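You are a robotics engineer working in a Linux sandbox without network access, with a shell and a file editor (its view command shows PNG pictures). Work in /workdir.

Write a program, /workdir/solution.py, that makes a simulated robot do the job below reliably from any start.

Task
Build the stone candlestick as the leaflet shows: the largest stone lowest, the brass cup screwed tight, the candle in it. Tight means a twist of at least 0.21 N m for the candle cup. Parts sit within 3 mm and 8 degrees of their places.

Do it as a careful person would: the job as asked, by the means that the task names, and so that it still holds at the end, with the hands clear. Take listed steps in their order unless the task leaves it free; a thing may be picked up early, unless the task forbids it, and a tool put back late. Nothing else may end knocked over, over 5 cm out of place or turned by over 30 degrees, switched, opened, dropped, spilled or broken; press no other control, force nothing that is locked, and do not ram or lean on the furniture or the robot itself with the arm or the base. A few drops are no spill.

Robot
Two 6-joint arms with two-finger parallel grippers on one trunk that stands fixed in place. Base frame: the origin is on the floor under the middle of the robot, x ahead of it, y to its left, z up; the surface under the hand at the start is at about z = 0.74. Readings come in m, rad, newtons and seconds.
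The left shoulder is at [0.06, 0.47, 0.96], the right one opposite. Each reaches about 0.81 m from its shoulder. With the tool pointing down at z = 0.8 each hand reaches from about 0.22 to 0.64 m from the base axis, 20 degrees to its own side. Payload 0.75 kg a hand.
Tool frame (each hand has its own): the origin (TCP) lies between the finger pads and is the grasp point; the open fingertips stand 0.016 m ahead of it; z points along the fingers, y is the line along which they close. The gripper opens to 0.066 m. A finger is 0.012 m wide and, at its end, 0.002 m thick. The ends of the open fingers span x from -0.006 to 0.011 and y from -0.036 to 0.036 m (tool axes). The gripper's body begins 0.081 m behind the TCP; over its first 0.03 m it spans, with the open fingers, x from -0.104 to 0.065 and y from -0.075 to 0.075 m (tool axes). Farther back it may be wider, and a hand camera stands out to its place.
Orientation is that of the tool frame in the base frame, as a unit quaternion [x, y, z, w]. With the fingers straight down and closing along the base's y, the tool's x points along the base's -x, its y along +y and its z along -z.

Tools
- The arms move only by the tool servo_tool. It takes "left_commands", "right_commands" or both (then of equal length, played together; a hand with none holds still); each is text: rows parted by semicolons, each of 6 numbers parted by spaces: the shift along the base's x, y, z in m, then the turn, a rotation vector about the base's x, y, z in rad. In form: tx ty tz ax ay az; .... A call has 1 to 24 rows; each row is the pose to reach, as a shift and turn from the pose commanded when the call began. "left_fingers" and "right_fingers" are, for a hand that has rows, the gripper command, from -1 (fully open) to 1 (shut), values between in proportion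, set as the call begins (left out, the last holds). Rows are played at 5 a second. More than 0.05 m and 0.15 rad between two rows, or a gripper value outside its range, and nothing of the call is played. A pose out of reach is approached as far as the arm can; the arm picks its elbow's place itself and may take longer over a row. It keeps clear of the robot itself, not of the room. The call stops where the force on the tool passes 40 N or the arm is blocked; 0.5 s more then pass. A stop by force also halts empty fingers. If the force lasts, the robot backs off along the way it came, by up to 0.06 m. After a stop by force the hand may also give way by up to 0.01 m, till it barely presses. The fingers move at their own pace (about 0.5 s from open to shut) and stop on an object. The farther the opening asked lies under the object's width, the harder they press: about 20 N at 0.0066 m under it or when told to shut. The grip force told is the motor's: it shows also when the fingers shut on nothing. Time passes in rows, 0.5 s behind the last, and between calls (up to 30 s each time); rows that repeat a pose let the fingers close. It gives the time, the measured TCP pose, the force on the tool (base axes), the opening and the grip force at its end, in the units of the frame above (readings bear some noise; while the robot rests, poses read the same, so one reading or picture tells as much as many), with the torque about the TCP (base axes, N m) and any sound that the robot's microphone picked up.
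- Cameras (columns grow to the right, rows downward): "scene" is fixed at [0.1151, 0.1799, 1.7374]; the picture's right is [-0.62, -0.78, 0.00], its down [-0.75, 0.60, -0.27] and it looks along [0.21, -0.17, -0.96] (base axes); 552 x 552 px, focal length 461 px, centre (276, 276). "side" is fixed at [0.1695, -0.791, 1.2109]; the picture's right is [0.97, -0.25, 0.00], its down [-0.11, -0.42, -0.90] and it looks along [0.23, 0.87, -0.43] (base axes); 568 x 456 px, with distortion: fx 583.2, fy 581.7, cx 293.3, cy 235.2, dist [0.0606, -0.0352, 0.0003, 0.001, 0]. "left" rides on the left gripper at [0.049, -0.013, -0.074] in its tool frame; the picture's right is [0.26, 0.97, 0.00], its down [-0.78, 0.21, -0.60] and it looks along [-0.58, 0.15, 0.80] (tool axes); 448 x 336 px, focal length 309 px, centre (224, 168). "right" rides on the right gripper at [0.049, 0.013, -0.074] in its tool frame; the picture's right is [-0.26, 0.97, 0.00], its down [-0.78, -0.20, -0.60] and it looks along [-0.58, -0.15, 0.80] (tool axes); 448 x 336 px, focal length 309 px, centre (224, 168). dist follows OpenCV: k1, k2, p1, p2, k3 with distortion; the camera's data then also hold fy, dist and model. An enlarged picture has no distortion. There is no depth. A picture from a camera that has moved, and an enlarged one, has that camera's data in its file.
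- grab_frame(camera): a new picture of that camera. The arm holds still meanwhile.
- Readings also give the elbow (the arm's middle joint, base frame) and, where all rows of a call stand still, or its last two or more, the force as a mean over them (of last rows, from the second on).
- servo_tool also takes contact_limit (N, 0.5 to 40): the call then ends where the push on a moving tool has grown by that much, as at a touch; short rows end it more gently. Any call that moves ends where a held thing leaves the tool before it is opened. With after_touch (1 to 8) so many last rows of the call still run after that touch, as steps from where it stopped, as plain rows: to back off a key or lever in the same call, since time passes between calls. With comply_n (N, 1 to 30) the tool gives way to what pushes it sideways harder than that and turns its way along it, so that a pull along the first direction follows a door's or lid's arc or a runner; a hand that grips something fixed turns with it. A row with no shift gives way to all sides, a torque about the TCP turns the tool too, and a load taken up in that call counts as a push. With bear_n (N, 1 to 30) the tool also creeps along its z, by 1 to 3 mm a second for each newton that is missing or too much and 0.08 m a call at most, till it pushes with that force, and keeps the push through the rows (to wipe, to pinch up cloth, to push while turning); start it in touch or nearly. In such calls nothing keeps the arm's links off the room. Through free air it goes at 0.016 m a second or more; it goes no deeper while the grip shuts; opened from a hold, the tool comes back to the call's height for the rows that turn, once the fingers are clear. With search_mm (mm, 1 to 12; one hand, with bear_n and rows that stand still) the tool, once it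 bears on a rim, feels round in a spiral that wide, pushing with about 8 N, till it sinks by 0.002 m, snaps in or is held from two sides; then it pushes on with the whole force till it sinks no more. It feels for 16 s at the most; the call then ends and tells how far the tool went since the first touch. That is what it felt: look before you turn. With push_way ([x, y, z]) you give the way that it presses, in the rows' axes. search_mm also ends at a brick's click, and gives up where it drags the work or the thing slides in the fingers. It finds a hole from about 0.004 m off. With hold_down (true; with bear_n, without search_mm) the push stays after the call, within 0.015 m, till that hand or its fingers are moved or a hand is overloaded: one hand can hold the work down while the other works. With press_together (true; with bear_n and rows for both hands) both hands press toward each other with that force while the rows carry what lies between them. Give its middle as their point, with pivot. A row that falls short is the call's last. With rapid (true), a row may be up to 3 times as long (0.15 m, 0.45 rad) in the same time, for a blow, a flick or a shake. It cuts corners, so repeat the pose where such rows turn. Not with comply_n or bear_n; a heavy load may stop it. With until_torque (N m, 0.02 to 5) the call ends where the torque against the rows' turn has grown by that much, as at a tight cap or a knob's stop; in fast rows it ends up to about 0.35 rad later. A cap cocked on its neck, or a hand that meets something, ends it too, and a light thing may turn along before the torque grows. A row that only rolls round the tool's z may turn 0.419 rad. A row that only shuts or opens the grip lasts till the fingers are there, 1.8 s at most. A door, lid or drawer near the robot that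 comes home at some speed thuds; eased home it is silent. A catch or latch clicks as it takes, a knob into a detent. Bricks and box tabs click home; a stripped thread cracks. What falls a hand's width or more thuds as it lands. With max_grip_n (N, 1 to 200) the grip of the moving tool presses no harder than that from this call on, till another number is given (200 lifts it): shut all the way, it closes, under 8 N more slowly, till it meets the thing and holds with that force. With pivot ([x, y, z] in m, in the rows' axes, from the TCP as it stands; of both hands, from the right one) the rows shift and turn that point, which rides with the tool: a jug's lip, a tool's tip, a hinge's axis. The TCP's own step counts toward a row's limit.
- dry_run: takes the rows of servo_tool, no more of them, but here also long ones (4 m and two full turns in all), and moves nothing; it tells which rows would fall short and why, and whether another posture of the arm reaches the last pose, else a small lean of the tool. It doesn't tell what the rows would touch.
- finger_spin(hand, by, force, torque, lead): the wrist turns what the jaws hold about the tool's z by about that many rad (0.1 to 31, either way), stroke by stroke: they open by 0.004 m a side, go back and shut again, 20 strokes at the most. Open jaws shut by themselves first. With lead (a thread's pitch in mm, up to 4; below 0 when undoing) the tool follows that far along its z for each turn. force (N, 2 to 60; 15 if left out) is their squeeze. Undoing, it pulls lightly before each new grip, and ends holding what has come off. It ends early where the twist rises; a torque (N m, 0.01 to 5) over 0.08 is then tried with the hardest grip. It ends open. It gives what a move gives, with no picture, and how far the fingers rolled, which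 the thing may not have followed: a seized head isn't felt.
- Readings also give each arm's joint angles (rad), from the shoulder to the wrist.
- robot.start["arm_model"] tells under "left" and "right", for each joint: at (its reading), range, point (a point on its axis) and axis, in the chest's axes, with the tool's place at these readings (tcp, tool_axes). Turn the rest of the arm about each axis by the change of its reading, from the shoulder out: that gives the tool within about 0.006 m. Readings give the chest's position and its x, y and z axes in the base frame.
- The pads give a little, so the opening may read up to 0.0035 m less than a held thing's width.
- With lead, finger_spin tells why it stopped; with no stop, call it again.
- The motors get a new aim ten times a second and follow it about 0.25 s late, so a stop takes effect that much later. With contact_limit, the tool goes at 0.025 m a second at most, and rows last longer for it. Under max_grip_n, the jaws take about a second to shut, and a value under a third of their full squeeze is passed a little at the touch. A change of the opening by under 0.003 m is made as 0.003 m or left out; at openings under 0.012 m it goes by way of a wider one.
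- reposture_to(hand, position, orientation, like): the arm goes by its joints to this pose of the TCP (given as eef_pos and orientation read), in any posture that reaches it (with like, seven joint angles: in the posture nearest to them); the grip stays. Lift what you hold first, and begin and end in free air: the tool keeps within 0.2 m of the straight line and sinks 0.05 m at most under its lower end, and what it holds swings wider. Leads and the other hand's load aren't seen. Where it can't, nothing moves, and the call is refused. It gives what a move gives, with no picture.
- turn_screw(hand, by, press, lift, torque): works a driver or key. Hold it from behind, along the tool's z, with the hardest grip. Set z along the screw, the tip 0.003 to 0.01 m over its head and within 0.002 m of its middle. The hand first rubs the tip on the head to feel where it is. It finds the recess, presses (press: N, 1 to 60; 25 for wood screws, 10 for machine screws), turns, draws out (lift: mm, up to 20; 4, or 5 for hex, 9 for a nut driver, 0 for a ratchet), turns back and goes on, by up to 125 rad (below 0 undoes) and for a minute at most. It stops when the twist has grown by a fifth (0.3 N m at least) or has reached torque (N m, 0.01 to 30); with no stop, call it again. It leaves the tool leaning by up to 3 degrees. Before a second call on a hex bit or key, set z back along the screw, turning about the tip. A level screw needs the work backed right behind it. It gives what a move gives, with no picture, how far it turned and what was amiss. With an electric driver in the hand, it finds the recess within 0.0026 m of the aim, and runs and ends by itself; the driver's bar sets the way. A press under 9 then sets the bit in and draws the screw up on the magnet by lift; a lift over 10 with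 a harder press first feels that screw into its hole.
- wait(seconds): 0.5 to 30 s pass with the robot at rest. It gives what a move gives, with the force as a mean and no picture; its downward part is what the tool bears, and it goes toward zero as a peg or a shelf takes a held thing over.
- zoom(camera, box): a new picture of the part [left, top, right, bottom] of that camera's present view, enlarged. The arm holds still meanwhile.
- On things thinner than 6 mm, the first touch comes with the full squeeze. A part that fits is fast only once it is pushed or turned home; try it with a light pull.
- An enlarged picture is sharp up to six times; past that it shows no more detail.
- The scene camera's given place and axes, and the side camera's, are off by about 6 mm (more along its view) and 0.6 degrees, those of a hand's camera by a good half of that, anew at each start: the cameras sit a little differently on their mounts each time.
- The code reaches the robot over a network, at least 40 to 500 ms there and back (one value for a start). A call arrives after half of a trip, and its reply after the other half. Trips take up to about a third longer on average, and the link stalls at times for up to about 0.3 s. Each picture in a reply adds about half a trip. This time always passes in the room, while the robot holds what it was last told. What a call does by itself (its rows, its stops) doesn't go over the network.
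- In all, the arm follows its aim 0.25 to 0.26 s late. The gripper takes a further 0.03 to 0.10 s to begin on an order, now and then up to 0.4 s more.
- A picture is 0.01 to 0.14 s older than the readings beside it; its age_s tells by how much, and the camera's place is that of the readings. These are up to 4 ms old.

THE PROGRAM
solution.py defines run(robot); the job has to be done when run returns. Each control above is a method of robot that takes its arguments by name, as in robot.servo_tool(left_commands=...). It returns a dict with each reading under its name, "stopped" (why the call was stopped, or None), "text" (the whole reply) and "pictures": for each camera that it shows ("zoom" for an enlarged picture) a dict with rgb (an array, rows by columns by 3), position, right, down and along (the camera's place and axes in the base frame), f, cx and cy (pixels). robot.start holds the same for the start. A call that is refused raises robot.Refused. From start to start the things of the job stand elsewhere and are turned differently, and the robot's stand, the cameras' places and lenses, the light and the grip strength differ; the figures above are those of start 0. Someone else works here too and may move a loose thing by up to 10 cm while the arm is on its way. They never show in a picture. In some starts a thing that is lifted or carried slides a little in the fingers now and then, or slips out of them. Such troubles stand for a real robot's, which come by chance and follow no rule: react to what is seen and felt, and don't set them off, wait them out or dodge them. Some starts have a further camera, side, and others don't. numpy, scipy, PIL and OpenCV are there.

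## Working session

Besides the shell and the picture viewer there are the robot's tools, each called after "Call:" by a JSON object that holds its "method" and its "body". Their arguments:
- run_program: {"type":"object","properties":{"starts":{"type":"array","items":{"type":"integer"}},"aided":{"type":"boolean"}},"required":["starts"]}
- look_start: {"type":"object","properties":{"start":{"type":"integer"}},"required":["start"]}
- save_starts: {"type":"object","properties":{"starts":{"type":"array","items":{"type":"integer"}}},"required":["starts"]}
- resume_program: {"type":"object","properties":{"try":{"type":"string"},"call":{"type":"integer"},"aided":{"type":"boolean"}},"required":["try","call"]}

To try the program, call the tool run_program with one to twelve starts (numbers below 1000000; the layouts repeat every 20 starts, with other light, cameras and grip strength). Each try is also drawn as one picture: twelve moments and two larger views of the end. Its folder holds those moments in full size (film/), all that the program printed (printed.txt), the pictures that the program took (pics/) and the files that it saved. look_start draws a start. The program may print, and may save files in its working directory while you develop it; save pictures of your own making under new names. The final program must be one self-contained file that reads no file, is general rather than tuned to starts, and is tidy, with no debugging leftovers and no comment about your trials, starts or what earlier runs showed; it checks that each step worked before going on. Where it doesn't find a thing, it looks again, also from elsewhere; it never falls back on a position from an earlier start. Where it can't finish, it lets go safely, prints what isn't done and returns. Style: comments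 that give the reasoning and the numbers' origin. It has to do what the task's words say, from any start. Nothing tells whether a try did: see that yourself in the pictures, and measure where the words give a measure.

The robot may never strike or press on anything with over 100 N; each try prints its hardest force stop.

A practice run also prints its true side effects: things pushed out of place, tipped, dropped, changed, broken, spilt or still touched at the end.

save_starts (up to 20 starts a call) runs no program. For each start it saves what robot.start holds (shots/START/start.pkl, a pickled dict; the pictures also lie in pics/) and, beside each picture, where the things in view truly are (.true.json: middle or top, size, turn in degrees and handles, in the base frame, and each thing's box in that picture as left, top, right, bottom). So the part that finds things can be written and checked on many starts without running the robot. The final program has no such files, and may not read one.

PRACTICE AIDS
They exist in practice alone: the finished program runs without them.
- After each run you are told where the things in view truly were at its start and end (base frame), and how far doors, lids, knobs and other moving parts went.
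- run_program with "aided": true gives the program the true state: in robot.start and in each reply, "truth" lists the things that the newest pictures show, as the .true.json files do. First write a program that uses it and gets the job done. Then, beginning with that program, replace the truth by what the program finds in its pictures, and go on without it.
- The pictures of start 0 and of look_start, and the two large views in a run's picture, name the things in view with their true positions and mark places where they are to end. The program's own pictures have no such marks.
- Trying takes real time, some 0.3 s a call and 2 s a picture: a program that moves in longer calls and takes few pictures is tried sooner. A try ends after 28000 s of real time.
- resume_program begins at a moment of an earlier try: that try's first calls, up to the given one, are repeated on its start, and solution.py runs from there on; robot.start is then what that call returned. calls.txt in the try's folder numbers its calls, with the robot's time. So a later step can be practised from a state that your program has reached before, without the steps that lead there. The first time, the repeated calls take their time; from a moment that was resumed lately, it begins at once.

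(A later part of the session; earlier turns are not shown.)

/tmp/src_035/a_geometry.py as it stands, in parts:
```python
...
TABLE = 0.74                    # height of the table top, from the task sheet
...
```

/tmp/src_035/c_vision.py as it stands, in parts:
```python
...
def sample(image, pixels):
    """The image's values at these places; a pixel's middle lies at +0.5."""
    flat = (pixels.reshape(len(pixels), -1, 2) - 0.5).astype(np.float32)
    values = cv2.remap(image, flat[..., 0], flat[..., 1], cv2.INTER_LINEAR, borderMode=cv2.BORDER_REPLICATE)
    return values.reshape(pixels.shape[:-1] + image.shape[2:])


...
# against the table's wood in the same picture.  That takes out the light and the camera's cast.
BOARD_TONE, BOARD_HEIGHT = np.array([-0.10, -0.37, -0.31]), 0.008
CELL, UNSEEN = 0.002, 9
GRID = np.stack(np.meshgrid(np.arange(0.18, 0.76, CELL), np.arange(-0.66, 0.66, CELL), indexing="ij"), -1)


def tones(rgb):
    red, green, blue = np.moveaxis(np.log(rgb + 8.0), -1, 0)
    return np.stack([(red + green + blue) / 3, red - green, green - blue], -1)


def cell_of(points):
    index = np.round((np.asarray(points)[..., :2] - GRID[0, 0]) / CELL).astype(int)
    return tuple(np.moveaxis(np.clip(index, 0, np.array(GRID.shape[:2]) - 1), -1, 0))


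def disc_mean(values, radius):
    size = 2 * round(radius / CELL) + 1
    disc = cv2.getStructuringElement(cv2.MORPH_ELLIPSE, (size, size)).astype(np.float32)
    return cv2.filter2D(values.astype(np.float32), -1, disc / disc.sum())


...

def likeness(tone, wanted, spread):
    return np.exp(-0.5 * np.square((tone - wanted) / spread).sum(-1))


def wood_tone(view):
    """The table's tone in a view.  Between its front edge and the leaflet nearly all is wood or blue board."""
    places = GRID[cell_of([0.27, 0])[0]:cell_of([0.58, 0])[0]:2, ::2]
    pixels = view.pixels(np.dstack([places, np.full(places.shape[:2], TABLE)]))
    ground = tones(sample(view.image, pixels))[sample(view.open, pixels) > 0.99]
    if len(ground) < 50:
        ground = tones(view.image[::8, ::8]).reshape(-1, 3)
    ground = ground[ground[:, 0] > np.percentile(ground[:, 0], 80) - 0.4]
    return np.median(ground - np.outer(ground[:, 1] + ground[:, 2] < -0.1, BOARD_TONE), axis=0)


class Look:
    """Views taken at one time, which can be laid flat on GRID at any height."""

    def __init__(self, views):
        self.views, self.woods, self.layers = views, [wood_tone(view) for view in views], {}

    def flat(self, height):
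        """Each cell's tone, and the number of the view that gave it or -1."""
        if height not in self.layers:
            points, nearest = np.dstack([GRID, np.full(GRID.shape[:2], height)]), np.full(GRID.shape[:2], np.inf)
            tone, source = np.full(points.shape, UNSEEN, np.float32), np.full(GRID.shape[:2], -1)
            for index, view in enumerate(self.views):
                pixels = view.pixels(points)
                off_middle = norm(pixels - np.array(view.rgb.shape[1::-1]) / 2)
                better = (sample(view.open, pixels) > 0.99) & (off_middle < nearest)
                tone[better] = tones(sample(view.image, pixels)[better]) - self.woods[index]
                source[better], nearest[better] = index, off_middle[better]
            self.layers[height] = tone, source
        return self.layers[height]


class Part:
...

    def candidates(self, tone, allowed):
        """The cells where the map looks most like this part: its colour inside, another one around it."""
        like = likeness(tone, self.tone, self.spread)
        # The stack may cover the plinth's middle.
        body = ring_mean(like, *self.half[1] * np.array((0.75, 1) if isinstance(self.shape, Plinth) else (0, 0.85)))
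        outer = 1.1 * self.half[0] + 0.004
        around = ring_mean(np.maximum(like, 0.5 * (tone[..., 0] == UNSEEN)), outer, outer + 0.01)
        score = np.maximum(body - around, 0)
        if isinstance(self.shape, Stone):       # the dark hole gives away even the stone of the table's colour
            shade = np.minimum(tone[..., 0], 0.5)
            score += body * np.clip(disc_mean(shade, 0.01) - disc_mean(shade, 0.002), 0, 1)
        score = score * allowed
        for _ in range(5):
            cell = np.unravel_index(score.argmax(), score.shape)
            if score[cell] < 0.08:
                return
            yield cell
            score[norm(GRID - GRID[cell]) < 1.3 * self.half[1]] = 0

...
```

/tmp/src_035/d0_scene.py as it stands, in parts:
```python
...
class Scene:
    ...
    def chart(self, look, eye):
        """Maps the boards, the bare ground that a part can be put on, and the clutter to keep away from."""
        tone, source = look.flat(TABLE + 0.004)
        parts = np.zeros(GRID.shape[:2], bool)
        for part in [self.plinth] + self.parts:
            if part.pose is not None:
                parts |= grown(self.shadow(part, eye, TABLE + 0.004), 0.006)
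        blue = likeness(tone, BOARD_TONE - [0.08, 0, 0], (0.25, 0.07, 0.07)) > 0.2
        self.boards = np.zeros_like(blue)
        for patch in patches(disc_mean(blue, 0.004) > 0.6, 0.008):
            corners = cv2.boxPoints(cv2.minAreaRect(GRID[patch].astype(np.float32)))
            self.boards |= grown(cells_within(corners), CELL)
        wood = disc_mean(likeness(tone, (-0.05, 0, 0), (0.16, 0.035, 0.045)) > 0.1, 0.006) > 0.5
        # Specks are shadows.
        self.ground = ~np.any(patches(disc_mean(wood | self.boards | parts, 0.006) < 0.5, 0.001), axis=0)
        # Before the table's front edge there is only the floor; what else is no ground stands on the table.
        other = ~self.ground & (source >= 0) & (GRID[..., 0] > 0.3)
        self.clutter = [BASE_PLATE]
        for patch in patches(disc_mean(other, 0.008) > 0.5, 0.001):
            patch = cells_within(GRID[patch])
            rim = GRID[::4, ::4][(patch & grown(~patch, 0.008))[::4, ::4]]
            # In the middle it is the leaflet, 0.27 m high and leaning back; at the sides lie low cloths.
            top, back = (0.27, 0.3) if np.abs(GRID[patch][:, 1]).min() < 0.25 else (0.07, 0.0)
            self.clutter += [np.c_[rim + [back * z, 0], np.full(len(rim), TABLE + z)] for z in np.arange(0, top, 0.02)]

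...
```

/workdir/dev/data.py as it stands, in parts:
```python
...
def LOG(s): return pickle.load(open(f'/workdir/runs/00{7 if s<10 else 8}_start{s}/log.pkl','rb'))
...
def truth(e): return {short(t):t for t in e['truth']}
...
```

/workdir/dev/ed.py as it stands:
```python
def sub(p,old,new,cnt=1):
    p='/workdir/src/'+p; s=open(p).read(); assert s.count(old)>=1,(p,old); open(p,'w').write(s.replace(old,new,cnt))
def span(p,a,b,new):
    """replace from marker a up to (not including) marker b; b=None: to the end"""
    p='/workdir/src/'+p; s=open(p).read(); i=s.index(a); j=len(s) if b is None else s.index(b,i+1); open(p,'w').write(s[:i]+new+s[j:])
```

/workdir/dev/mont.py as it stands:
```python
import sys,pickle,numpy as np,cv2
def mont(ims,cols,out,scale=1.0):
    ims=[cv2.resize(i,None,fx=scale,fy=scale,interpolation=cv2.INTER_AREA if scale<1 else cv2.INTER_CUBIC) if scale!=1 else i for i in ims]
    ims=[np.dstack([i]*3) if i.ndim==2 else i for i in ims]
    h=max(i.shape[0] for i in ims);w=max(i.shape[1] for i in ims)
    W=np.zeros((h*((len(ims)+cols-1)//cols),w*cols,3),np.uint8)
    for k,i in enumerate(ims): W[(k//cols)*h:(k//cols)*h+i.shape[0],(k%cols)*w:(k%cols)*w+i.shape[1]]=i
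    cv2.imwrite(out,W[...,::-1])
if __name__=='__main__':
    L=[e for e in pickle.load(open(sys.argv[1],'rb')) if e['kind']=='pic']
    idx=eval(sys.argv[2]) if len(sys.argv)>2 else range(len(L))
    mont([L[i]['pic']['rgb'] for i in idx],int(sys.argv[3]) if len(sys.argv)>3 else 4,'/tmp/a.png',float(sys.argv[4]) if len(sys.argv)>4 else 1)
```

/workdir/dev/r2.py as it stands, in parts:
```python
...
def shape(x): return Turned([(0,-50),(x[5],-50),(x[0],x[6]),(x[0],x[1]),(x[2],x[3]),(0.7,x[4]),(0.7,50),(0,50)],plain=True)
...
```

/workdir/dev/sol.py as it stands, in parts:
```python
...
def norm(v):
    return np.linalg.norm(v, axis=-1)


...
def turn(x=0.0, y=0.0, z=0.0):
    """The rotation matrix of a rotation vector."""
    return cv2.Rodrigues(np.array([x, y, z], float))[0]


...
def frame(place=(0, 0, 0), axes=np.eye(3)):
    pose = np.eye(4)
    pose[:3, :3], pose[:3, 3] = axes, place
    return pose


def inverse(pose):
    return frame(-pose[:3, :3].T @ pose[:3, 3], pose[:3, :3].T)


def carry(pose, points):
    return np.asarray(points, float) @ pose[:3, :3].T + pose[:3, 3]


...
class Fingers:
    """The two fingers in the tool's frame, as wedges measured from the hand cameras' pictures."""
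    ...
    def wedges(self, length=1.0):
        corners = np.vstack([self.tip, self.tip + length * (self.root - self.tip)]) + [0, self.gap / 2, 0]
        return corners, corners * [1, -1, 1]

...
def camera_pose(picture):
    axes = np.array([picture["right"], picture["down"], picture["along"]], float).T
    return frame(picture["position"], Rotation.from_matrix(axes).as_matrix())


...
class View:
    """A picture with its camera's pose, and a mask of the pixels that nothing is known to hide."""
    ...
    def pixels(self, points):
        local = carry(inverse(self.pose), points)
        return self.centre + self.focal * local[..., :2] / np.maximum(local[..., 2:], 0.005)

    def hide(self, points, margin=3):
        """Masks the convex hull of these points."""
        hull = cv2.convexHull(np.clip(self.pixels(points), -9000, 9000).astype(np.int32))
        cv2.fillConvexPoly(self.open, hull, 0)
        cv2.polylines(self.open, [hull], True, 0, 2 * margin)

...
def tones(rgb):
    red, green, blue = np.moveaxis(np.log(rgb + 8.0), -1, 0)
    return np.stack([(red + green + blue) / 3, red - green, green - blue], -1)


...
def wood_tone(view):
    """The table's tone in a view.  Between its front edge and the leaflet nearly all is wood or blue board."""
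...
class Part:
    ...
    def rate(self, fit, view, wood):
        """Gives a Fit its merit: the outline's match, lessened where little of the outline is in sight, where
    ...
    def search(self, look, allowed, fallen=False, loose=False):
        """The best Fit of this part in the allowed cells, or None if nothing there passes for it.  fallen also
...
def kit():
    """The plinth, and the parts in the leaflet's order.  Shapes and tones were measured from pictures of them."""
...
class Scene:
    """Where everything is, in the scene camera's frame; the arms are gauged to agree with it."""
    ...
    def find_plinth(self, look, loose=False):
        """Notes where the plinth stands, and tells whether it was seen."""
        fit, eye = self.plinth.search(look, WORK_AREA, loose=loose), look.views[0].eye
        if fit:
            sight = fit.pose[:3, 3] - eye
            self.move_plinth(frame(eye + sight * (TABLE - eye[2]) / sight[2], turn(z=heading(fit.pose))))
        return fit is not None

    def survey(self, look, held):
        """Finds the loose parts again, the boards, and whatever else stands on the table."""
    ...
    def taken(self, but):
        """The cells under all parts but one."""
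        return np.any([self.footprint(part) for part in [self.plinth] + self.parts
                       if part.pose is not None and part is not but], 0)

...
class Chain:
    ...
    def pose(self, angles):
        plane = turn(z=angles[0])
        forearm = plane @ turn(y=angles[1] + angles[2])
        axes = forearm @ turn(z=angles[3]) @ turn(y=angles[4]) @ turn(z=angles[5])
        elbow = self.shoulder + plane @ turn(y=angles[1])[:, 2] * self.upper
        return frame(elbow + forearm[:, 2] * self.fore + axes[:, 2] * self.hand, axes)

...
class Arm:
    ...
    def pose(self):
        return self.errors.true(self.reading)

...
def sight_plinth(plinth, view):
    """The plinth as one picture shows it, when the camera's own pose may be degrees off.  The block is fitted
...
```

View /tmp/a.png

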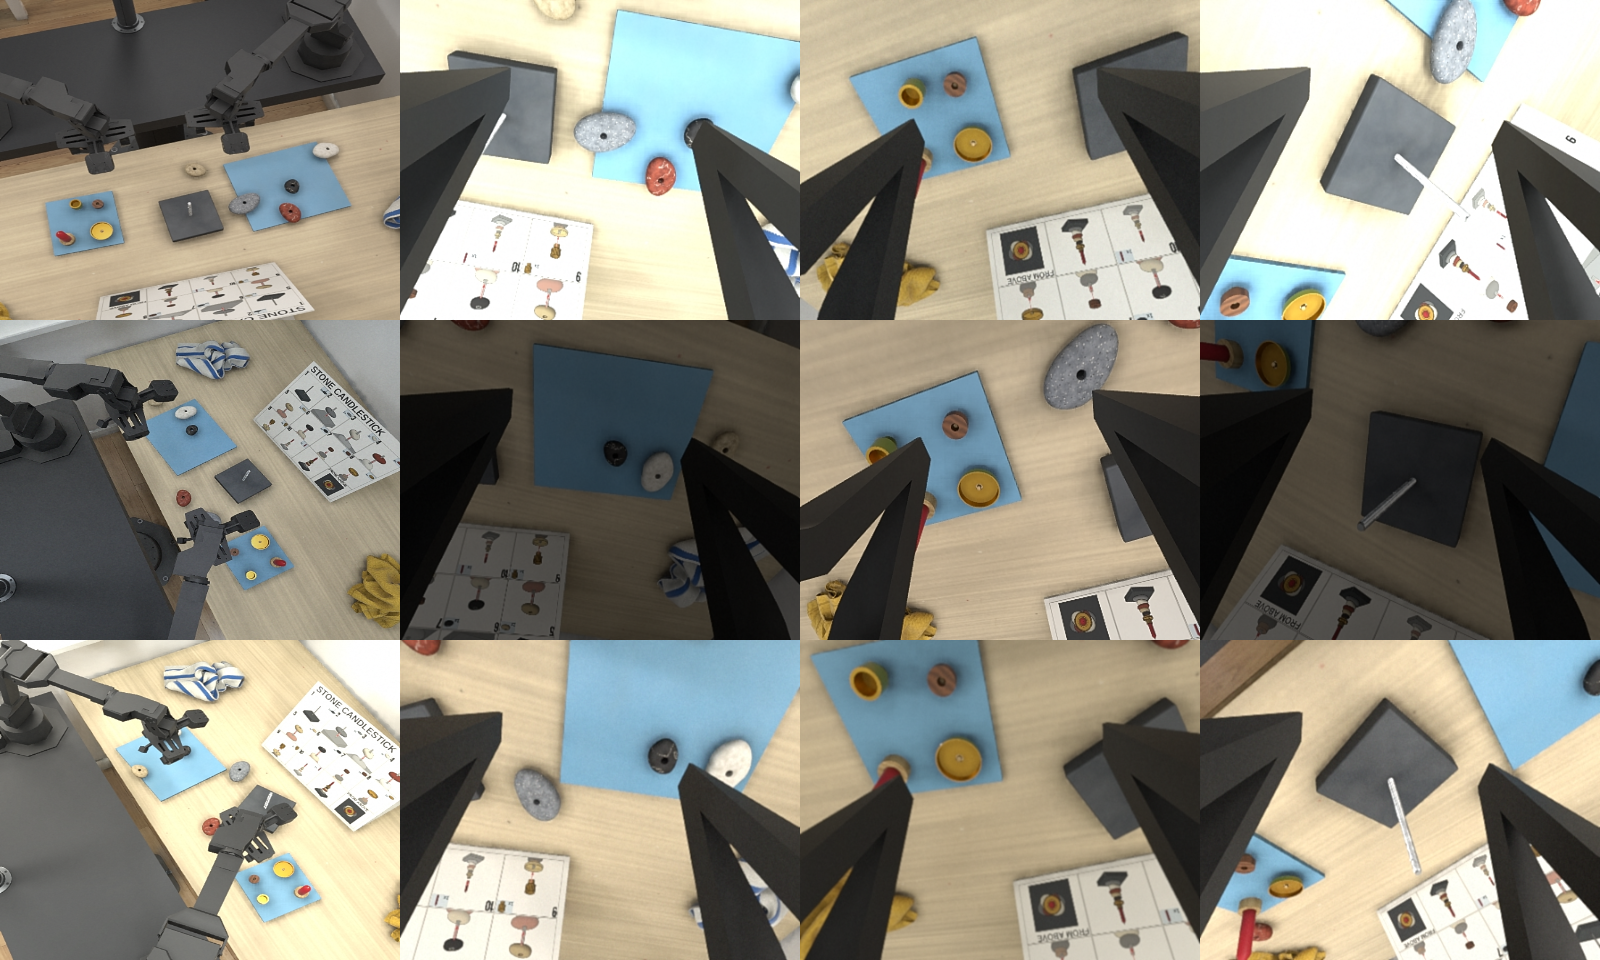

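Call:
{"method": "save_starts", "body": {"starts": [220,221,222,223,224,225,226,227,228,229,230,231,232,233,234,235,236,237,238,239]}}

```text
shots/220: start.pkl, pics/000_scene.true.json, pics/000_right.true.json, pics/000_left.true.json, pics/000_side.true.json
shots/221: start.pkl, pics/000_scene.true.json, pics/000_right.true.json, pics/000_left.true.json, pics/000_side.true.json
shots/222: start.pkl, pics/000_scene.true.json, pics/000_right.true.json, pics/000_left.true.json, pics/000_side.true.json
shots/223: start.pkl, pics/000_scene.true.json, pics/000_right.true.json, pics/000_left.true.json, pics/000_side.true.json
shots/224: start.pkl, pics/000_scene.true.json, pics/000_right.true.json, pics/000_left.true.json, pics/000_side.true.json
shots/225: start.pkl, pics/000_scene.true.json, pics/000_right.true.json, pics/000_left.true.json, pics/000_side.true.json
shots/226: start.pkl, pics/000_scene.true.json, pics/000_right.true.json, pics/000_left.true.json, pics/000_side.true.json
shots/227: start.pkl, pics/000_scene.true.json, pics/000_right.true.json, pics/000_left.true.json, pics/000_side.true.json
shots/228: start.pkl, pics/000_scene.true.json, pics/000_right.true.json, pics/000_left.true.json, pics/000_side.true.json
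shots/229: start.pkl, pics/000_scene.true.json, pics/000_right.true.json, pics/000_left.true.json, pics/000_side.true.json
shots/230: start.pkl, pics/000_scene.true.json, pics/000_right.true.json, pics/000_left.true.json, pics/000_side.true.json
shots/231: start.pkl, pics/000_scene.true.json, pics/000_right.true.json, pics/000_left.true.json, pics/000_side.true.json
shots/232: start.pkl, pics/000_scene.true.json, pics/000_right.true.json, pics/000_left.true.json, pics/000_side.true.json
shots/233: start.pkl, pics/000_scene.true.json, pics/000_right.true.json, pics/000_left.true.json, pics/000_side.true.json
shots/234: start.pkl, pics/000_scene.true.json, pics/000_right.true.json, pics/000_left.true.json, pics/000_side.true.json
shots/235: start.pkl, pics/000_scene.true.json, pics/000_right.true.json, pics/000_left.true.json, pics/000_side.true.json
shots/236: start.pkl, pics/000_scene.true.json, pics/000_right.true.json, pics/000_left.true.json, pics/000_side.true.json
shots/237: start.pkl, pics/000_scene.true.json, pics/000_right.true.json, pics/000_left.true.json, pics/000_side.true.json
shots/238: start.pkl, pics/000_scene.true.json, pics/000_right.true.json, pics/000_left.true.json, pics/000_side.true.json
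shots/239: start.pkl, pics/000_scene.true.json, pics/000_right.true.json, pics/000_left.true.json, pics/000_side.true.json
```

Call:
{"method": "save_starts", "body": {"starts": [5000,5001,5002,5003,5004,5005,5006,5007,5008,5009,5010,5011,5012,5013,5014,5015,5016,5017,5018,5019]}}

```text
shots/5000: start.pkl, pics/000_scene.true.json, pics/000_right.true.json, pics/000_left.true.json, pics/000_side.true.json
shots/5001: start.pkl, pics/000_scene.true.json, pics/000_right.true.json, pics/000_left.true.json, pics/000_side.true.json
shots/5002: start.pkl, pics/000_scene.true.json, pics/000_right.true.json, pics/000_left.true.json, pics/000_side.true.json
shots/5003: start.pkl, pics/000_scene.true.json, pics/000_right.true.json, pics/000_left.true.json, pics/000_side.true.json
shots/5004: start.pkl, pics/000_scene.true.json, pics/000_right.true.json, pics/000_left.true.json, pics/000_side.true.json
shots/5005: start.pkl, pics/000_scene.true.json, pics/000_right.true.json, pics/000_left.true.json, pics/000_side.true.json
shots/5006: start.pkl, pics/000_scene.true.json, pics/000_right.true.json, pics/000_left.true.json, pics/000_side.true.json
shots/5007: start.pkl, pics/000_scene.true.json, pics/000_right.true.json, pics/000_left.true.json, pics/000_side.true.json
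shots/5008: start.pkl, pics/000_scene.true.json, pics/000_right.true.json, pics/000_left.true.json, pics/000_side.true.json
shots/5009: start.pkl, pics/000_scene.true.json, pics/000_right.true.json, pics/000_left.true.json, pics/000_side.true.json
shots/5010: start.pkl, pics/000_scene.true.json, pics/000_right.true.json, pics/000_left.true.json, pics/000_side.true.json
shots/5011: start.pkl, pics/000_scene.true.json, pics/000_right.true.json, pics/000_left.true.json, pics/000_side.true.json
shots/5012: start.pkl, pics/000_scene.true.json, pics/000_right.true.json, pics/000_left.true.json, pics/000_side.true.json
shots/5013: start.pkl, pics/000_scene.true.json, pics/000_right.true.json, pics/000_left.true.json, pics/000_side.true.json
shots/5014: start.pkl, pics/000_scene.true.json, pics/000_right.true.json, pics/000_left.true.json, pics/000_side.true.json
shots/5015: start.pkl, pics/000_scene.true.json, pics/000_right.true.json, pics/000_left.true.json, pics/000_side.true.json
shots/5016: start.pkl, pics/000_scene.true.json, pics/000_right.true.json, pics/000_left.true.json, pics/000_side.true.json
shots/5017: start.pkl, pics/000_scene.true.json, pics/000_right.true.json, pics/000_left.true.json, pics/000_side.true.json
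shots/5018: start.pkl, pics/000_scene.true.json, pics/000_right.true.json, pics/000_left.true.json, pics/000_side.true.json
shots/5019: start.pkl, pics/000_scene.true.json, pics/000_right.true.json, pics/000_left.true.json, pics/000_side.true.json
```

Call:
{"method": "save_starts", "body": {"starts": [700000,700001,700002,700003,700004,700005,700006,700007,700008,700009,700010,700011,700012,700013,700014,700015,700016,700017,700018,700019]}}

```text
shots/700000: start.pkl, pics/000_scene.true.json, pics/000_right.true.json, pics/000_left.true.json, pics/000_side.true.json
shots/700001: start.pkl, pics/000_scene.true.json, pics/000_right.true.json, pics/000_left.true.json, pics/000_side.true.json
shots/700002: start.pkl, pics/000_scene.true.json, pics/000_right.true.json, pics/000_left.true.json, pics/000_side.true.json
shots/700003: start.pkl, pics/000_scene.true.json, pics/000_right.true.json, pics/000_left.true.json, pics/000_side.true.json
shots/700004: start.pkl, pics/000_scene.true.json, pics/000_right.true.json, pics/000_left.true.json, pics/000_side.true.json
shots/700005: start.pkl, pics/000_scene.true.json, pics/000_right.true.json, pics/000_left.true.json, pics/000_side.true.json
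shots/700006: start.pkl, pics/000_scene.true.json, pics/000_right.true.json, pics/000_left.true.json, pics/000_side.true.json
shots/700007: start.pkl, pics/000_scene.true.json, pics/000_right.true.json, pics/000_left.true.json, pics/000_side.true.json
shots/700008: start.pkl, pics/000_scene.true.json, pics/000_right.true.json, pics/000_left.true.json, pics/000_side.true.json
shots/700009: start.pkl, pics/000_scene.true.json, pics/000_right.true.json, pics/000_left.true.json, pics/000_side.true.json
shots/700010: start.pkl, pics/000_scene.true.json, pics/000_right.true.json, pics/000_left.true.json, pics/000_side.true.json
shots/700011: start.pkl, pics/000_scene.true.json, pics/000_right.true.json, pics/000_left.true.json, pics/000_side.true.json
shots/700012: start.pkl, pics/000_scene.true.json, pics/000_right.true.json, pics/000_left.true.json, pics/000_side.true.json
shots/700013: start.pkl, pics/000_scene.true.json, pics/000_right.true.json, pics/000_left.true.json, pics/000_side.true.json
shots/700014: start.pkl, pics/000_scene.true.json, pics/000_right.true.json, pics/000_left.true.json, pics/000_side.true.json
shots/700015: start.pkl, pics/000_scene.true.json, pics/000_right.true.json, pics/000_left.true.json, pics/000_side.true.json
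shots/700016: start.pkl, pics/000_scene.true.json, pics/000_right.true.json, pics/000_left.true.json, pics/000_side.true.json
shots/700017: start.pkl, pics/000_scene.true.json, pics/000_right.true.json, pics/000_left.true.json, pics/000_side.true.json
shots/700018: start.pkl, pics/000_scene.true.json, pics/000_right.true.json, pics/000_left.true.json, pics/000_side.true.json
shots/700019: start.pkl, pics/000_scene.true.json, pics/000_right.true.json, pics/000_left.true.json, pics/000_side.true.json
```

```bash
cd /workdir && cat > dev/expo.py <<'E'
import glob,cv2,numpy as np
seen={}
for d in sorted(glob.glob('runs/*_start*'))+sorted(glob.glob('shots/*')):
    n=int(d.split('start')[-1].split('/')[-1])
    if n in seen: continue
    try:
        r=[]
        for c in ('scene','left','right'):
            im=cv2.imread(f'{d}/pics/000_{c}.png')[...,::-1].astype(float)
            g=im.mean(-1); 
            r.append((int(np.percentile(im[...,1],80)), float(round((im[...,0]>=253).mean(),2)), float(round(np.median(np.abs(g-cv2.GaussianBlur(g,(0,0),1))),2))))
        seen[n]=r
    except Exception as e: pass
print(len(seen))
for i,c in enumerate(('scene','left','right')):
    o=sorted(seen,key=lambda n:seen[n][i][0])
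    print(c,'dark',[(n,seen[n][i][0]) for n in o[:6]])
    o=sorted(seen,key=lambda n:-seen[n][i][1])
    print(c,'bright',[(n,*seen[n][i][:2]) for n in o[:7]])
    o=sorted(seen,key=lambda n:-seen[n][i][2])
    print(c,'grain',[(n,seen[n][i][2]) for n in o[:5]], 'median', seen[o[len(o)//2]][i][2])
E
python3 dev/expo.py
```

```text
176
scene dark [(1017, 147), (16, 154), (700007, 157), (5015, 159), (201, 162), (700017, 163)]
scene bright [(206, 250, 0.32), (5000, 224, 0.25), (56, 217, 0.22), (0, 230, 0.18), (25, 222, 0.12), (104, 219, 0.11), (1003, 220, 0.1)]
scene grain [(118, 1.71), (14, 1.69), (5009, 1.66), (112, 1.62), (13, 1.59)] median 0.94
left dark [(201, 71), (114, 127), (20, 151), (221, 151), (5004, 152), (5, 153)]
left bright [(203, 255, 0.41), (700006, 213, 0.11), (700018, 222, 0.1), (117, 213, 0.09), (1005, 212, 0.07), (1014, 213, 0.07), (3, 204, 0.06)]
left grain [(700017, 1.52), (29, 1.49), (5005, 1.46), (2, 1.45), (120, 1.45)] median 0.84
right dark [(29, 149), (21, 151), (5011, 153), (121, 157), (237, 157), (5016, 157)]
right bright [(231, 206, 0.16), (700004, 188, 0.08), (700009, 211, 0.08), (6, 210, 0.07), (33, 191, 0.07), (5017, 212, 0.06), (14, 202, 0.05)]
right grain [(8, 1.53), (204, 1.47), (112, 1.42), (42, 1.4), (35, 1.37)] median 0.86
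```

```bash
cd /workdir && cat dev/build.py && cat > dev/ov1.py <<'E'
import sys,glob,json,cv2,numpy as np,importlib
sys.path.insert(0,'dev')
import sol as S
np.set_printoptions(precision=2,suppress=True,linewidth=200)
def load(f):
    j=json.load(open(f[:-4]+'.json')); j['rgb']=cv2.imread(f)[...,::-1].copy(); return j
d=sys.argv[1]; cam=sys.argv[2]
plinth,parts=S.kit(); plinth.pose=S.frame((0.476,-0.011,0.74),S.turn(z=np.radians(1)))
import pickle
st=pickle.load(open('shots/203/start.pkl','rb'))
R=S.Rotation.from_quat(st[cam+'_orientation']).as_matrix(); mount=S.inverse(S.frame(st[cam+'_eef_pos'],R))@S.camera_pose(st['pictures'][cam])
for f in sorted(glob.glob(d+f'/pics/*_{cam}.png'))[1:int(sys.argv[3])]:
    p=load(f); v=S.View(p,S.camera_pose(p)); tool=v.pose@S.inverse(mount)
    for b in S.Fingers(0.066).wedges(1.7): v.hide(S.carry(tool,b),round(v.focal/80)+1)
    w=S.wood_tone(v); c=v.pixels(plinth.pose[:3,3]+[0.03,0.03,0.028])
    fit=S.sight_plinth(plinth,v)
    g=v.image[(v.image.mean(-1)>80)&(v.image.mean(-1)<150)&(v.open>0)]
    print(f[-12:],'wood',np.exp(w[0]).round(),w[1:],'plinth',np.median(g,0),np.median(S.tones(g),0)-w, None if fit is None else round(fit.match,2))
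E
python3 dev/build.py final >/dev/null; python3 dev/ov1.py runs/035_start203 left 19;  python3 dev/ov1.py runs/035_start203 right 7
```

```text
import glob,sys,os,base64
src=''.join(open(f).read() for f in sorted(glob.glob('/workdir/src/*.py')))
open('/workdir/dev/sol.py','w').write(src+'\ndef trace(*a, **k): pass\nkeep=mm=st=checkpoint=step_hook=trace\n')
if len(sys.argv)>1:
    if sys.argv[1]=='final': src=''.join(l for l in src.splitlines(True) if not l.rstrip().endswith('# dev'))
    extra='' if sys.argv[1]=='final' else ''.join('\n\n'+(open(f'/workdir/dev/{a}.py').read() if not a.endswith('.z') else 'RESUME = %r\n'%base64.b64encode(open(a,'rb').read())) for a in sys.argv[1:])
    open('/workdir/solution.py','w').write(src+extra)
print(len(src.splitlines()),'lines')
096_left.png wood 253.0 [0.   0.11] plinth [125.45 131.8  134.87] [-0.61 -0.05 -0.14] 0.94
100_left.png wood 257.0 [0.   0.07] plinth [128.87 135.72 139.02] [-0.59 -0.05 -0.1 ] None
103_left.png wood 258.0 [0.   0.06] plinth [131.86 138.67 142.16] [-0.58 -0.05 -0.09] None
107_left.png wood 261.0 [0.   0.03] plinth [129.37 134.85 138.09] [-0.61 -0.05 -0.05] None
110_left.png wood 263.0 [0. 0.] plinth [137.63 142.84 143.17] [-0.58 -0.05 -0.03] None
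113_left.png wood 261.0 [0.   0.02] plinth [135.6  142.23 146.19] [-0.56 -0.05 -0.05] None
128_left.png wood 259.0 [0.   0.04] plinth [131.74 138.49 142.48] [-0.58 -0.05 -0.07] None
131_left.png wood 258.0 [0.   0.09] plinth [129.97 135.77 138.67] [-0.59 -0.05 -0.11] 0.92
135_left.png wood 262.0 [0.   0.01] plinth [133.61 140.97 145.2 ] [-0.58 -0.05 -0.04] None
138_left.png wood 262.0 [0.   0.01] plinth [132.43 138.23 140.03] [-0.6  -0.05 -0.03] None
141_left.png wood 260.0 [0.   0.05] plinth [134.57 142.24 146.57] [-0.56 -0.05 -0.07] None
145_left.png wood 259.0 [0.   0.04] plinth [133.75 139.91 143.2 ] [-0.57 -0.05 -0.07] None
159_left.png wood 249.0 [0.   0.14] plinth [119.86 125.38 128.76] [-0.63 -0.05 -0.17] 0.95
162_left.png wood 259.0 [0.   0.05] plinth [129.16 135.91 138.66] [-0.6  -0.05 -0.08] None
166_left.png wood 251.0 [0.   0.13] plinth [119.66 126.48 128.82] [-0.64 -0.05 -0.15] 0.91
169_left.png wood 251.0 [0.   0.13] plinth [123.87 131.08 134.55] [-0.6  -0.05 -0.16] 0.91
172_left.png wood 262.0 [0.   0.01] plinth [136.63 142.45 145.47] [-0.58 -0.05 -0.03] None
176_left.png wood 262.0 [0.   0.02] plinth [136.79 144.   148.31] [-0.56 -0.05 -0.05] None
16_right.png wood 195.0 [0.07 0.17] plinth [105.24 105.59 105.08] [-0.55 -0.09 -0.17] 0.93
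20_right.png wood 205.0 [0.07 0.17] plinth [101.71 104.83 106.28] [-0.6  -0.1  -0.19] 0.94
23_right.png wood 197.0 [0.07 0.17] plinth [ 95.79  98.86 100.08] [-0.62 -0.1  -0.19] 0.94
27_right.png wood 185.0 [0.07 0.17] plinth [88.91 92.05 92.82] [-0.62 -0.1  -0.19] 0.92
31_right.png wood 199.0 [0.07 0.17] plinth [ 96.14 100.09 100.59] [-0.62 -0.1  -0.19] 0.95
34_right.png wood 179.0 [0.07 0.17] plinth [115.93 118.07 105.54] [-0.37 -0.09 -0.18] 0.93
```

```bash
cd /workdir && cat dev/sv1.py dev/data.py | head -80; python3 - <<'E'
import sys,glob,pickle,numpy as np
sys.path.insert(0,'dev')
import sol as S
W={}
for d in sorted(glob.glob('shots/*')):
    st=pickle.load(open(d+'/start.pkl','rb'))
    for c in ('scene','left','right'):
        p=st['pictures'][c]; W.setdefault(c,[]).append(S.wood_tone(S.View(p,S.camera_pose(p))))
for c,w in W.items():
    w=np.array(w); w=w[w[:,0]<np.log(225)]; print(c,len(w),np.percentile(w[:,1],[0,5,25,50,75,95,100]).round(3),np.percentile(w[:,2],[0,5,25,50,75,95,100]).round(3), np.corrcoef(w[:,1],w[:,2])[0,1].round(2))
E
```

```text
from data import *
from sol import *
import time
R={}; ims=[]
class Rb: pass
for s in range(20):
    T=[e for e in LOG(s) if e.get('tag') in('tile','scene')]; tr=truth(T[0]); views=[View(e['pic'],camera_pose(e['pic'])) for e in T[1:]]; t0=time.time(); off=None; o=''
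    rb=Rb(); rb.start=dict(pictures=dict(scene=T[0]['pic'])); S=Scene(rb); S.survey(views)
    for p in [S.plinth]+S.parts:
        k=p.name.replace(' stone','').replace('drip ','')
        if p.pose is None: o+=f' {k}:NONE'; continue
        d=(p.pose[:2,3]-tr[k]['centre'][:2])*1000
        if off is None: off=d
        e=norm(d-off); ye=np.degrees(wrap(heading(p.pose)-np.radians(tr[k]['yaw'])))
        R.setdefault(k,[]).append((p.fit.merit,p.fit.match))
        if e>12 or (isinstance(p.shape,Stone) and abs(ye)>10): o+=f' {k}: e{e:.0f} y{ye:.0f}'
    print(s,f'{time.time()-t0:.1f}s',off.round(),o)
    tone,src=Look(views).flat(TABLE+.004); im=np.dstack([np.clip(170+tone[...,0]*140,0,255)]*3)*(src>=0)[...,None]
    im[S.boards]*=[.7,.8,1.2]; im[S.clutter]*=[1.2,.6,.6]; im[~S.ground&~S.clutter]*=[.6,1.2,.6]; ims.append(np.clip(im,0,255).astype(np.uint8)[::-1,::-1])
for k,v in R.items(): print(k,np.sort(v,0)[[0,1,10]].T.ravel())
mont(ims,4,'/tmp/a.png',0.6)
import sys,pickle,numpy as np,cv2
sys.path.insert(0,'/workdir/dev'); sys.path.insert(0,'/workdir')
from mont import mont
np.set_printoptions(precision=2,suppress=True,linewidth=200)
def LOG(s): return pickle.load(open(f'/workdir/runs/00{7 if s<10 else 8}_start{s}/log.pkl','rb'))
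def short(t):
    n=t['name']
    if n=='drilled stone': return {86:'grey',75:'white',66:'red',56:'tan',46:'black'}[round(max(t['size'])*1000)]
    return {'slate plinth':'plinth','wooden collar':'collar','drip dish':'dish','candle cup':'cup','candle':'candle'}.get(n,n)
def truth(e): return {short(t):t for t in e['truth']}
def calib(s,side):
    from sol import Chain,Errors
    am,ch,mount,val=pickle.load(open('/workdir/dev/cal.pkl','rb'))[s,side]
    return Errors(Chain(am,ch),mount,val)
def handview(e,E):
    from sol import View,camera_pose,inverse
    tool=E.true(camera_pose(e['pic'])@inverse(E.told_mount)); v=View(e['pic'],tool@E.mount); v.tool=tool; return v
def dots(im,uv,col=(255,0,0),k=1):
    for p in uv:
        if np.abs(p).max()<5000: cv2.circle(im,tuple(np.round((p*k-0.5)*16).astype(int).tolist()),16,col,-1,cv2.LINE_AA,4)
def big(rgb,k=2,gamma=1):
    im=cv2.resize(rgb,None,fx=k,fy=k,interpolation=cv2.INTER_CUBIC)
    return (255*(im/255.)**gamma).astype(np.uint8)
scene 100 [-0.018  0.037  0.078  0.091  0.103  0.127  0.211] [0.087 0.139 0.162 0.176 0.186 0.204 0.259] 0.82
left 99 [0.016 0.041 0.078 0.094 0.112 0.135 0.189] [0.128 0.144 0.163 0.177 0.191 0.21  0.237] 0.73
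right 100 [-0.081  0.037  0.071  0.087  0.101  0.119  0.213] [0.081 0.136 0.159 0.174 0.189 0.206 0.282] 0.84
```

```bash
cd /workdir && cp dev/sol.py dev/sol_old.py && cat > dev/sv2.py <<'E'
import sys,time,importlib
from data import *
S=importlib.import_module(sys.argv[1]); gains=[float(g) for g in sys.argv[2].split(',')]
class Rb: pass
for gain in gains:
  bad=0; ims=[]; t0=time.time()
  for s in range(20):
    T=[e for e in LOG(s) if e.get('tag') in('tile','scene')]; tr=truth(T[0]); off=None; o=''
    w=np.exp(S.wood_tone(S.View(T[2]['pic'],S.camera_pose(T[2]['pic'])))[0])-8
    k=gain/w if gain else 1
    pics=[dict(e['pic'],rgb=np.clip(e['pic']['rgb']*k,0,255).astype(np.uint8)) for e in T[1:]]
    look=S.Look([S.View(p,S.camera_pose(p)) for p in pics])
    rb=Rb(); rb.start=dict(pictures=dict(scene=T[0]['pic'])); sc=S.Scene(rb)
    if not sc.find_plinth(look): print(gain,s,'no plinth'); bad+=10; continue
    sc.survey(look,None)
    for p in [sc.plinth]+sc.parts:
        k=p.name.replace(' stone','').replace('drip ','')
        if p.pose is None: o+=f' {k}:NONE'; bad+=1; continue
        d=(p.pose[:2,3]-tr[k]['centre'][:2])*1000
        if off is None: off=d
        e=S.norm(d-off)
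        if e>14: o+=f' {k}: e{e:.0f}'; bad+=1
    if o: print(gain,s,o)
    im=np.full(sc.boards.shape+(3,),170.); im[sc.boards]*=[.7,.8,1.2]; im[~sc.ground]*=[.6,1.2,.6]; im[S.cell_of(np.vstack(sc.clutter))]=(255,0,0); im[sc.taken(None)]=60; ims.append(np.clip(im,0,255).astype(np.uint8)[::-1,::-1])
  print('gain',gain,'bad',bad,f'{time.time()-t0:.0f}s'); mont(ims,4,f'/tmp/sv_{sys.argv[1]}_{int(gain)}.png',0.6)
E
python3 - <<'E'
import sys; sys.path.insert(0,'dev')
from ed import *
sub('c_vision.py','''BOARD_TONE, BOARD_HEIGHT = np.array([-0.10, -0.37, -0.31]), 0.008
CELL, UNSEEN = 0.002, 9
''','''TONES = np.array([(1 / 3, 1, 0), (1 / 3, -1, 1), (1 / 3, 0, -1)])
USUAL_WOOD = np.array([5.3, 0.09, 0.18])        # in a well exposed picture without a cast
BOARD_TONE, BOARD_HEIGHT = np.array([-0.10, -0.37, -0.31]), 0.008
CELL = 0.002
''')
sub('c_vision.py','''def tones(rgb):
    red, green, blue = np.moveaxis(np.log(rgb + 8.0), -1, 0)
    return np.stack([(red + green + blue) / 3, red - green, green - blue], -1)
''','''def tones(rgb):
    return np.log(rgb + 8.0) @ TONES


def misfit(rgb, wanted):
    """By how much the tones of some colours differ from a wanted one.  Overexposure cuts a channel off at 255;
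    it is then taken to lie as far above the wanted colour as the other channels do."""
    off = (tones(rgb) - wanted) @ np.linalg.inv(TONES)
    return np.where(rgb > 250, off.max(-1, keepdims=True), off) @ TONES


def likeness(rgb, wanted, spread):
    return np.exp(-0.5 * np.square(misfit(rgb, wanted) / spread).sum(-1))
''')
sub('c_vision.py','''def likeness(tone, wanted, spread):
    return np.exp(-0.5 * np.square((tone - wanted) / spread).sum(-1))


''','')
span('c_vision.py','    ground = tones(sample(view.image, pixels))[sample','class Look:','''    ground = sample(view.image, pixels)[sample(view.open, pixels) > 0.99]
    if len(ground) < 50:
        ground = view.image[::8, ::8].reshape(-1, 3)
    tone = tones(ground)
    off = misfit(ground, USUAL_WOOD + np.outer(tone[:, 1] + tone[:, 2] < -0.1, BOARD_TONE))
    return USUAL_WOOD + np.median(off[tone[:, 0] > np.percentile(tone[:, 0], 80) - 0.4], axis=0)


''')
E
sed -n '/^class Look/,/^class Part/p' src/c_vision.py; cat dev/ed.py; grep -n "UNSEEN\|\.flat(\|likeness(\|tones(" src/*.py
```

```text
class Look:
    """Views taken at one time, which can be laid flat on GRID at any height."""

    def __init__(self, views):
        self.views, self.woods, self.layers = views, [wood_tone(view) for view in views], {}

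    def flat(self, height):
        """Each cell's tone, and the number of the view that gave it or -1."""
        if height not in self.layers:
            points, nearest = np.dstack([GRID, np.full(GRID.shape[:2], height)]), np.full(GRID.shape[:2], np.inf)
            tone, source = np.full(points.shape, UNSEEN, np.float32), np.full(GRID.shape[:2], -1)
            for index, view in enumerate(self.views):
                pixels = view.pixels(points)
                off_middle = norm(pixels - np.array(view.rgb.shape[1::-1]) / 2)
                better = (sample(view.open, pixels) > 0.99) & (off_middle < nearest)
                tone[better] = tones(sample(view.image, pixels)[better]) - self.woods[index]
                source[better], nearest[better] = index, off_middle[better]
            self.layers[height] = tone, source
        return self.layers[height]


class Part:
def sub(p,old,new,cnt=1):
    p='/workdir/src/'+p; s=open(p).read(); assert s.count(old)>=1,(p,old); open(p,'w').write(s.replace(old,new,cnt))
def span(p,a,b,new):
    """replace from marker a up to (not including) marker b; b=None: to the end"""
    p='/workdir/src/'+p; s=open(p).read(); i=s.index(a); j=len(s) if b is None else s.index(b,i+1); open(p,'w').write(s[:i]+new+s[j:])
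src/c_vision.py:130:def tones(rgb):
src/c_vision.py:137:    off = (tones(rgb) - wanted) @ np.linalg.inv(TONES)
src/c_vision.py:141:def likeness(rgb, wanted, spread):
src/c_vision.py:178:    tone = tones(ground)
src/c_vision.py:193:            tone, source = np.full(points.shape, UNSEEN, np.float32), np.full(GRID.shape[:2], -1)
src/c_vision.py:198:                tone[better] = tones(sample(view.image, pixels)[better]) - self.woods[index]
src/c_vision.py:250:        like = likeness(tone, self.tone, self.spread)
src/c_vision.py:254:        around = ring_mean(np.maximum(like, 0.5 * (tone[..., 0] == UNSEEN)), outer, outer + 0.01)
src/c_vision.py:275:        within, beyond = (likeness(tones(view.image[(mask > 0) & (view.open > 0)]) - wood, self.tone, self.spread)
src/c_vision.py:278:        beyond = max(beyond - likeness(np.zeros(3), self.tone, self.spread), 0)
src/c_vision.py:289:        tone, source = look.flat(level)
src/d0_scene.py:89:        tone, source = look.flat(TABLE + 0.004)
src/d0_scene.py:94:        blue = likeness(tone, BOARD_TONE - [0.08, 0, 0], (0.25, 0.07, 0.07)) > 0.2
src/d0_scene.py:99:        wood = disc_mean(likeness(tone, (-0.05, 0, 0), (0.16, 0.035, 0.045)) > 0.1, 0.006) > 0.5
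```

```bash
cd /workdir && python3 - <<'E'
import sys; sys.path.insert(0,'dev')
from ed import *
sub('c_vision.py','''        """Each cell's tone, and the number of the view that gave it or -1."""''','''        """Each cell's colour, the table's tone to compare it with, and the number of the view that gave it or -1."""''')
sub('c_vision.py',"tone, source = np.full(points.shape, UNSEEN, np.float32), np.full(GRID.shape[:2], -1)","colour, source = np.zeros(points.shape), np.full(GRID.shape[:2], -1)")
sub('c_vision.py',"tone[better] = tones(sample(view.image, pixels)[better]) - self.woods[index]","colour[better] = sample(view.image, pixels)[better]")
sub('c_vision.py',"self.layers[height] = tone, source","self.layers[height] = colour, np.array(self.woods)[source], source")
sub('c_vision.py',"def candidates(self, tone, allowed):","def candidates(self, colour, wood, source, allowed):")
sub('c_vision.py',"like = likeness(tone, self.tone, self.spread)","like = likeness(colour, wood + self.tone, self.spread)")
sub('c_vision.py',"0.5 * (tone[..., 0] == UNSEEN)","0.5 * (source < 0)")
sub('c_vision.py',"shade = np.minimum(tone[..., 0], 0.5)","shade = np.minimum((tones(colour) - wood)[..., 0], 0.5)")
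sub('c_vision.py',"score = score * allowed\n","score = score * (allowed & (source >= 0))\n")
sub('c_vision.py',"likeness(tones(view.image[(mask > 0) & (view.open > 0)]) - wood, self.tone, self.spread)","likeness(view.image[(mask > 0) & (view.open > 0)], wood + self.tone, self.spread)")
sub('c_vision.py',"        beyond = max(beyond - likeness(np.zeros(3), self.tone, self.spread), 0)\n","        table = np.minimum(np.exp(wood @ np.linalg.inv(TONES)) - 8, 255)\n        beyond = max(beyond - likeness(table, wood + self.tone, self.spread), 0)\n")
sub('c_vision.py',"""        tone, source = look.flat(level)
        best = None
        for cell in self.candidates(tone, allowed & (source >= 0)):
            view, wood = look.views[source[cell]], look.woods[source[cell]]
""","""        colour, woods, source = look.flat(level)
        best = None
        for cell in self.candidates(colour, woods, source, allowed):
            view, wood = look.views[source[cell]], woods[cell]
""")
sub('d0_scene.py',"tone, source = look.flat(TABLE + 0.004)","colour, wood, source = look.flat(TABLE + 0.004)")
sub('d0_scene.py',"likeness(tone, BOARD_TONE - [0.08, 0, 0], (0.25","likeness(colour, wood + BOARD_TONE - [0.08, 0, 0], (0.25")
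sub('d0_scene.py',"wood = disc_mean(likeness(tone, (-0.05, 0, 0), (0.16","bare = disc_mean(likeness(colour, wood - [0.05, 0, 0], (0.16")
sub('d0_scene.py',"disc_mean(wood | self.boards","disc_mean(bare | self.boards")
E
python3 dev/build.py; python3 dev/ov1.py runs/035_start203 left 19; (python3 dev/sv2.py sol_old 0,70,280 > /tmp/o1.txt 2>&1 &) ; python3 dev/sv2.py sol 0,70,280,310; cat /tmp/o1.txt
```

```text
1975 lines
096_left.png wood 270.0 [0.09 0.18] plinth [125.45 131.8  134.87] [-0.67 -0.14 -0.21] 0.94
100_left.png wood 284.0 [0.09 0.18] plinth [128.87 135.72 139.02] [-0.69 -0.14 -0.2 ] 0.91
103_left.png wood 278.0 [0.09 0.18] plinth [131.86 138.67 142.16] [-0.65 -0.14 -0.21] 0.85
107_left.png wood 294.0 [0.09 0.18] plinth [129.37 134.85 138.09] [-0.73 -0.14 -0.21] 0.94
110_left.png wood 305.0 [0.09 0.18] plinth [137.63 142.84 143.17] [-0.72 -0.14 -0.21] 0.91
113_left.png wood 296.0 [0.09 0.18] plinth [135.6  142.23 146.19] [-0.69 -0.14 -0.21] 0.96
128_left.png wood 290.0 [0.09 0.18] plinth [131.74 138.49 142.48] [-0.69 -0.14 -0.21] 0.86
131_left.png wood 281.0 [0.09 0.18] plinth [129.97 135.77 138.67] [-0.68 -0.14 -0.2 ] 0.92
135_left.png wood 298.0 [0.09 0.18] plinth [133.61 140.97 145.2 ] [-0.7  -0.14 -0.21] 0.91
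138_left.png wood 300.0 [0.09 0.18] plinth [132.43 138.23 140.03] [-0.73 -0.14 -0.2 ] 0.95
141_left.png wood 293.0 [0.09 0.18] plinth [134.57 142.24 146.57] [-0.68 -0.14 -0.21] 0.93
145_left.png wood 288.0 [0.09 0.18] plinth [133.75 139.91 143.2 ] [-0.68 -0.14 -0.21] 0.96
159_left.png wood 260.0 [0.09 0.18] plinth [119.86 125.38 128.76] [-0.67 -0.14 -0.21] 0.95
162_left.png wood 286.0 [0.09 0.18] plinth [129.16 135.91 138.66] [-0.7  -0.14 -0.21] 0.88
166_left.png wood 266.0 [0.09 0.18] plinth [119.66 126.48 128.82] [-0.69 -0.14 -0.21] 0.91
169_left.png wood 263.0 [0.09 0.18] plinth [123.87 131.08 134.55] [-0.65 -0.14 -0.21] 0.91
172_left.png wood 301.0 [0.09 0.18] plinth [136.63 142.45 145.47] [-0.71 -0.14 -0.21] 0.93
176_left.png wood 294.0 [0.09 0.18] plinth [136.79 144.   148.31] [-0.67 -0.14 -0.21] 0.92
0.0 12  tan: e16
gain 0.0 bad 1 61s
70.0 1  collar: e546
70.0 12  tan: e16
gain 70.0 bad 2 54s
280.0 1  white:NONE cup: e723
280.0 2 no plinth
280.0 11  cup: e298
280.0 16  cup: e695
gain 280.0 bad 14 61s
310.0 0  white:NONE
310.0 1  white:NONE
310.0 2 no plinth
310.0 3  white:NONE
310.0 4  white:NONE
310.0 5  white:NONE
310.0 6  white:NONE
310.0 7  white:NONE
310.0 9  white:NONE
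310.0 10  white:NONE
310.0 11  white:NONE cup: e301
310.0 12  white:NONE
310.0 14  white:NONE
310.0 16  white:NONE cup: e616
310.0 17  white:NONE
310.0 18  white:NONE
310.0 19  white:NONE
gain 310.0 bad 28 83s
0.0 12  tan: e16
gain 0.0 bad 1 51s
70.0 1  collar: e546
70.0 12  tan: e16
gain 70.0 bad 2 53s
280.0 0 no plinth
280.0 1 no plinth
280.0 2 no plinth
280.0 3 no plinth
280.0 4 no plinth
280.0 5 no plinth
280.0 6  grey:NONE
280.0 7 no plinth
280.0 8 no plinth
280.0 9 no plinth
280.0 10 no plinth
280.0 11 no plinth
280.0 12  grey:NONE
280.0 13 no plinth
280.0 14 no plinth
280.0 15 no plinth
280.0 16 no plinth
280.0 17  grey:NONE white:NONE
280.0 18 no plinth
280.0 19  grey:NONE white:NONE
gain 280.0 bad 166 28s
```

```bash
cd /workdir && cat > dev/sv3.py <<'E'
import sys,time,importlib
from data import *
import sol as S
class Rb: pass
ims=[]
for a in sys.argv[1:]:
    gain,s,name=a.split(':'); gain=float(gain); s=int(s)
    T=[e for e in LOG(s) if e.get('tag') in('tile','scene')]; tr=truth(T[0])
    w=np.exp(S.wood_tone(S.View(T[2]['pic'],S.camera_pose(T[2]['pic'])))[0])-8; k=gain/w if gain else 1
    pics=[dict(e['pic'],rgb=np.clip(e['pic']['rgb']*k,0,255).astype(np.uint8)) for e in T[1:]]
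    look=S.Look([S.View(p,S.camera_pose(p)) for p in pics]); pl,parts=S.kit()
    p=next(q for q in [pl]+parts if name in q.name)
    level=S.TABLE+(0.02 if p.rest<0.04 else p.rest); col,wood,src=look.flat(level)
    log=[]; rate=p.rate
    def r(fit,view,wood):
        rate(fit,view,wood); log.append((fit.pose[:2,3].round(3).tolist(),round(float(fit.match),2),round(float(fit.merit),2))); return fit
    p.rate=r; p.search(look,S.WORK_AREA)
    print(a,'true',tr[name]['centre'],np.round(look.woods,2).tolist(),[S.GRID[c].round(3).tolist() for c in p.candidates(col,wood,src,S.WORK_AREA)]); print('    ',log[:10])
    like=S.likeness(col,wood+p.tone,p.spread)
    ims+=[col.astype(np.uint8)[::-1,::-1],np.dstack([like*255]*3).astype(np.uint8)[::-1,::-1]]
mont(ims,2,'/tmp/a.png',1.0)
E
python3 dev/sv3.py 280:2:plinth 280:1:white 310:5:white 280:16:cup 70:1:collar
```

```text
280:2:plinth true [0.497, 0.041, 0.816] [[5.58, 0.09, 0.18], [5.57, 0.09, 0.18], [5.59, 0.09, 0.18], [5.57, 0.09, 0.18]] []
     []
280:1:white true [0.5, 0.432, 0.759] [[5.67, 0.09, 0.18], [5.65, 0.09, 0.18], [5.72, 0.09, 0.18], [5.7, 0.09, 0.18]] [[0.504, 0.428], [0.312, 0.036], [0.446, 0.052], [0.462, -0.06], [0.46, 0.02]]
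     [([0.503, 0.429], 0.94, 0.47), ([0.503, 0.429], 0.94, 0.47), ([0.502, 0.427], 0.72, 0.35), ([0.502, 0.427], 0.73, 0.36), ([0.502, 0.427], 0.71, 0.35), ([0.503, 0.429], 0.94, 0.47)]
310:5:white true [0.317, 0.441, 0.759] [[5.72, 0.09, 0.18], [5.72, 0.09, 0.18], [5.72, 0.09, 0.18], [5.72, 0.09, 0.18]] [[0.316, 0.436], [0.384, -0.108], [0.674, 0.268], [0.228, 0.174], [0.474, 0.282]]
     [([0.315, 0.436], 0.92, 0.35), ([0.315, 0.436], 0.92, 0.35), ([0.315, 0.436], 0.92, 0.35), ([0.315, 0.436], 0.92, 0.35), ([0.316, 0.434], 0.69, 0.26), ([0.316, 0.434], 0.69, 0.26), ([0.316, 0.434], 0.69, 0.26)]
280:16:cup true [0.374, -0.319, 0.765] [[5.69, 0.09, 0.18], [5.67, 0.09, 0.18], [5.67, 0.09, 0.18], [5.65, 0.09, 0.18]] [[0.43, -0.254], [0.452, -0.258], [0.45, -0.238], [0.234, 0.266], [0.232, 0.238]]
     [([0.431, -0.246], 0.33, 0.33), ([0.454, -0.244], 0.45, 0.45)]
70:1:collar true [0.412, -0.144, 0.761] [[4.36, 0.09, 0.17], [4.35, 0.09, 0.17], [4.41, 0.09, 0.17], [4.39, 0.09, 0.17]] [[0.414, -0.148], [0.224, 0.038], [0.23, 0.486], [0.228, 0.454], [0.268, 0.388]]
     [([0.415, -0.147], 0.96, 0.45)]
```

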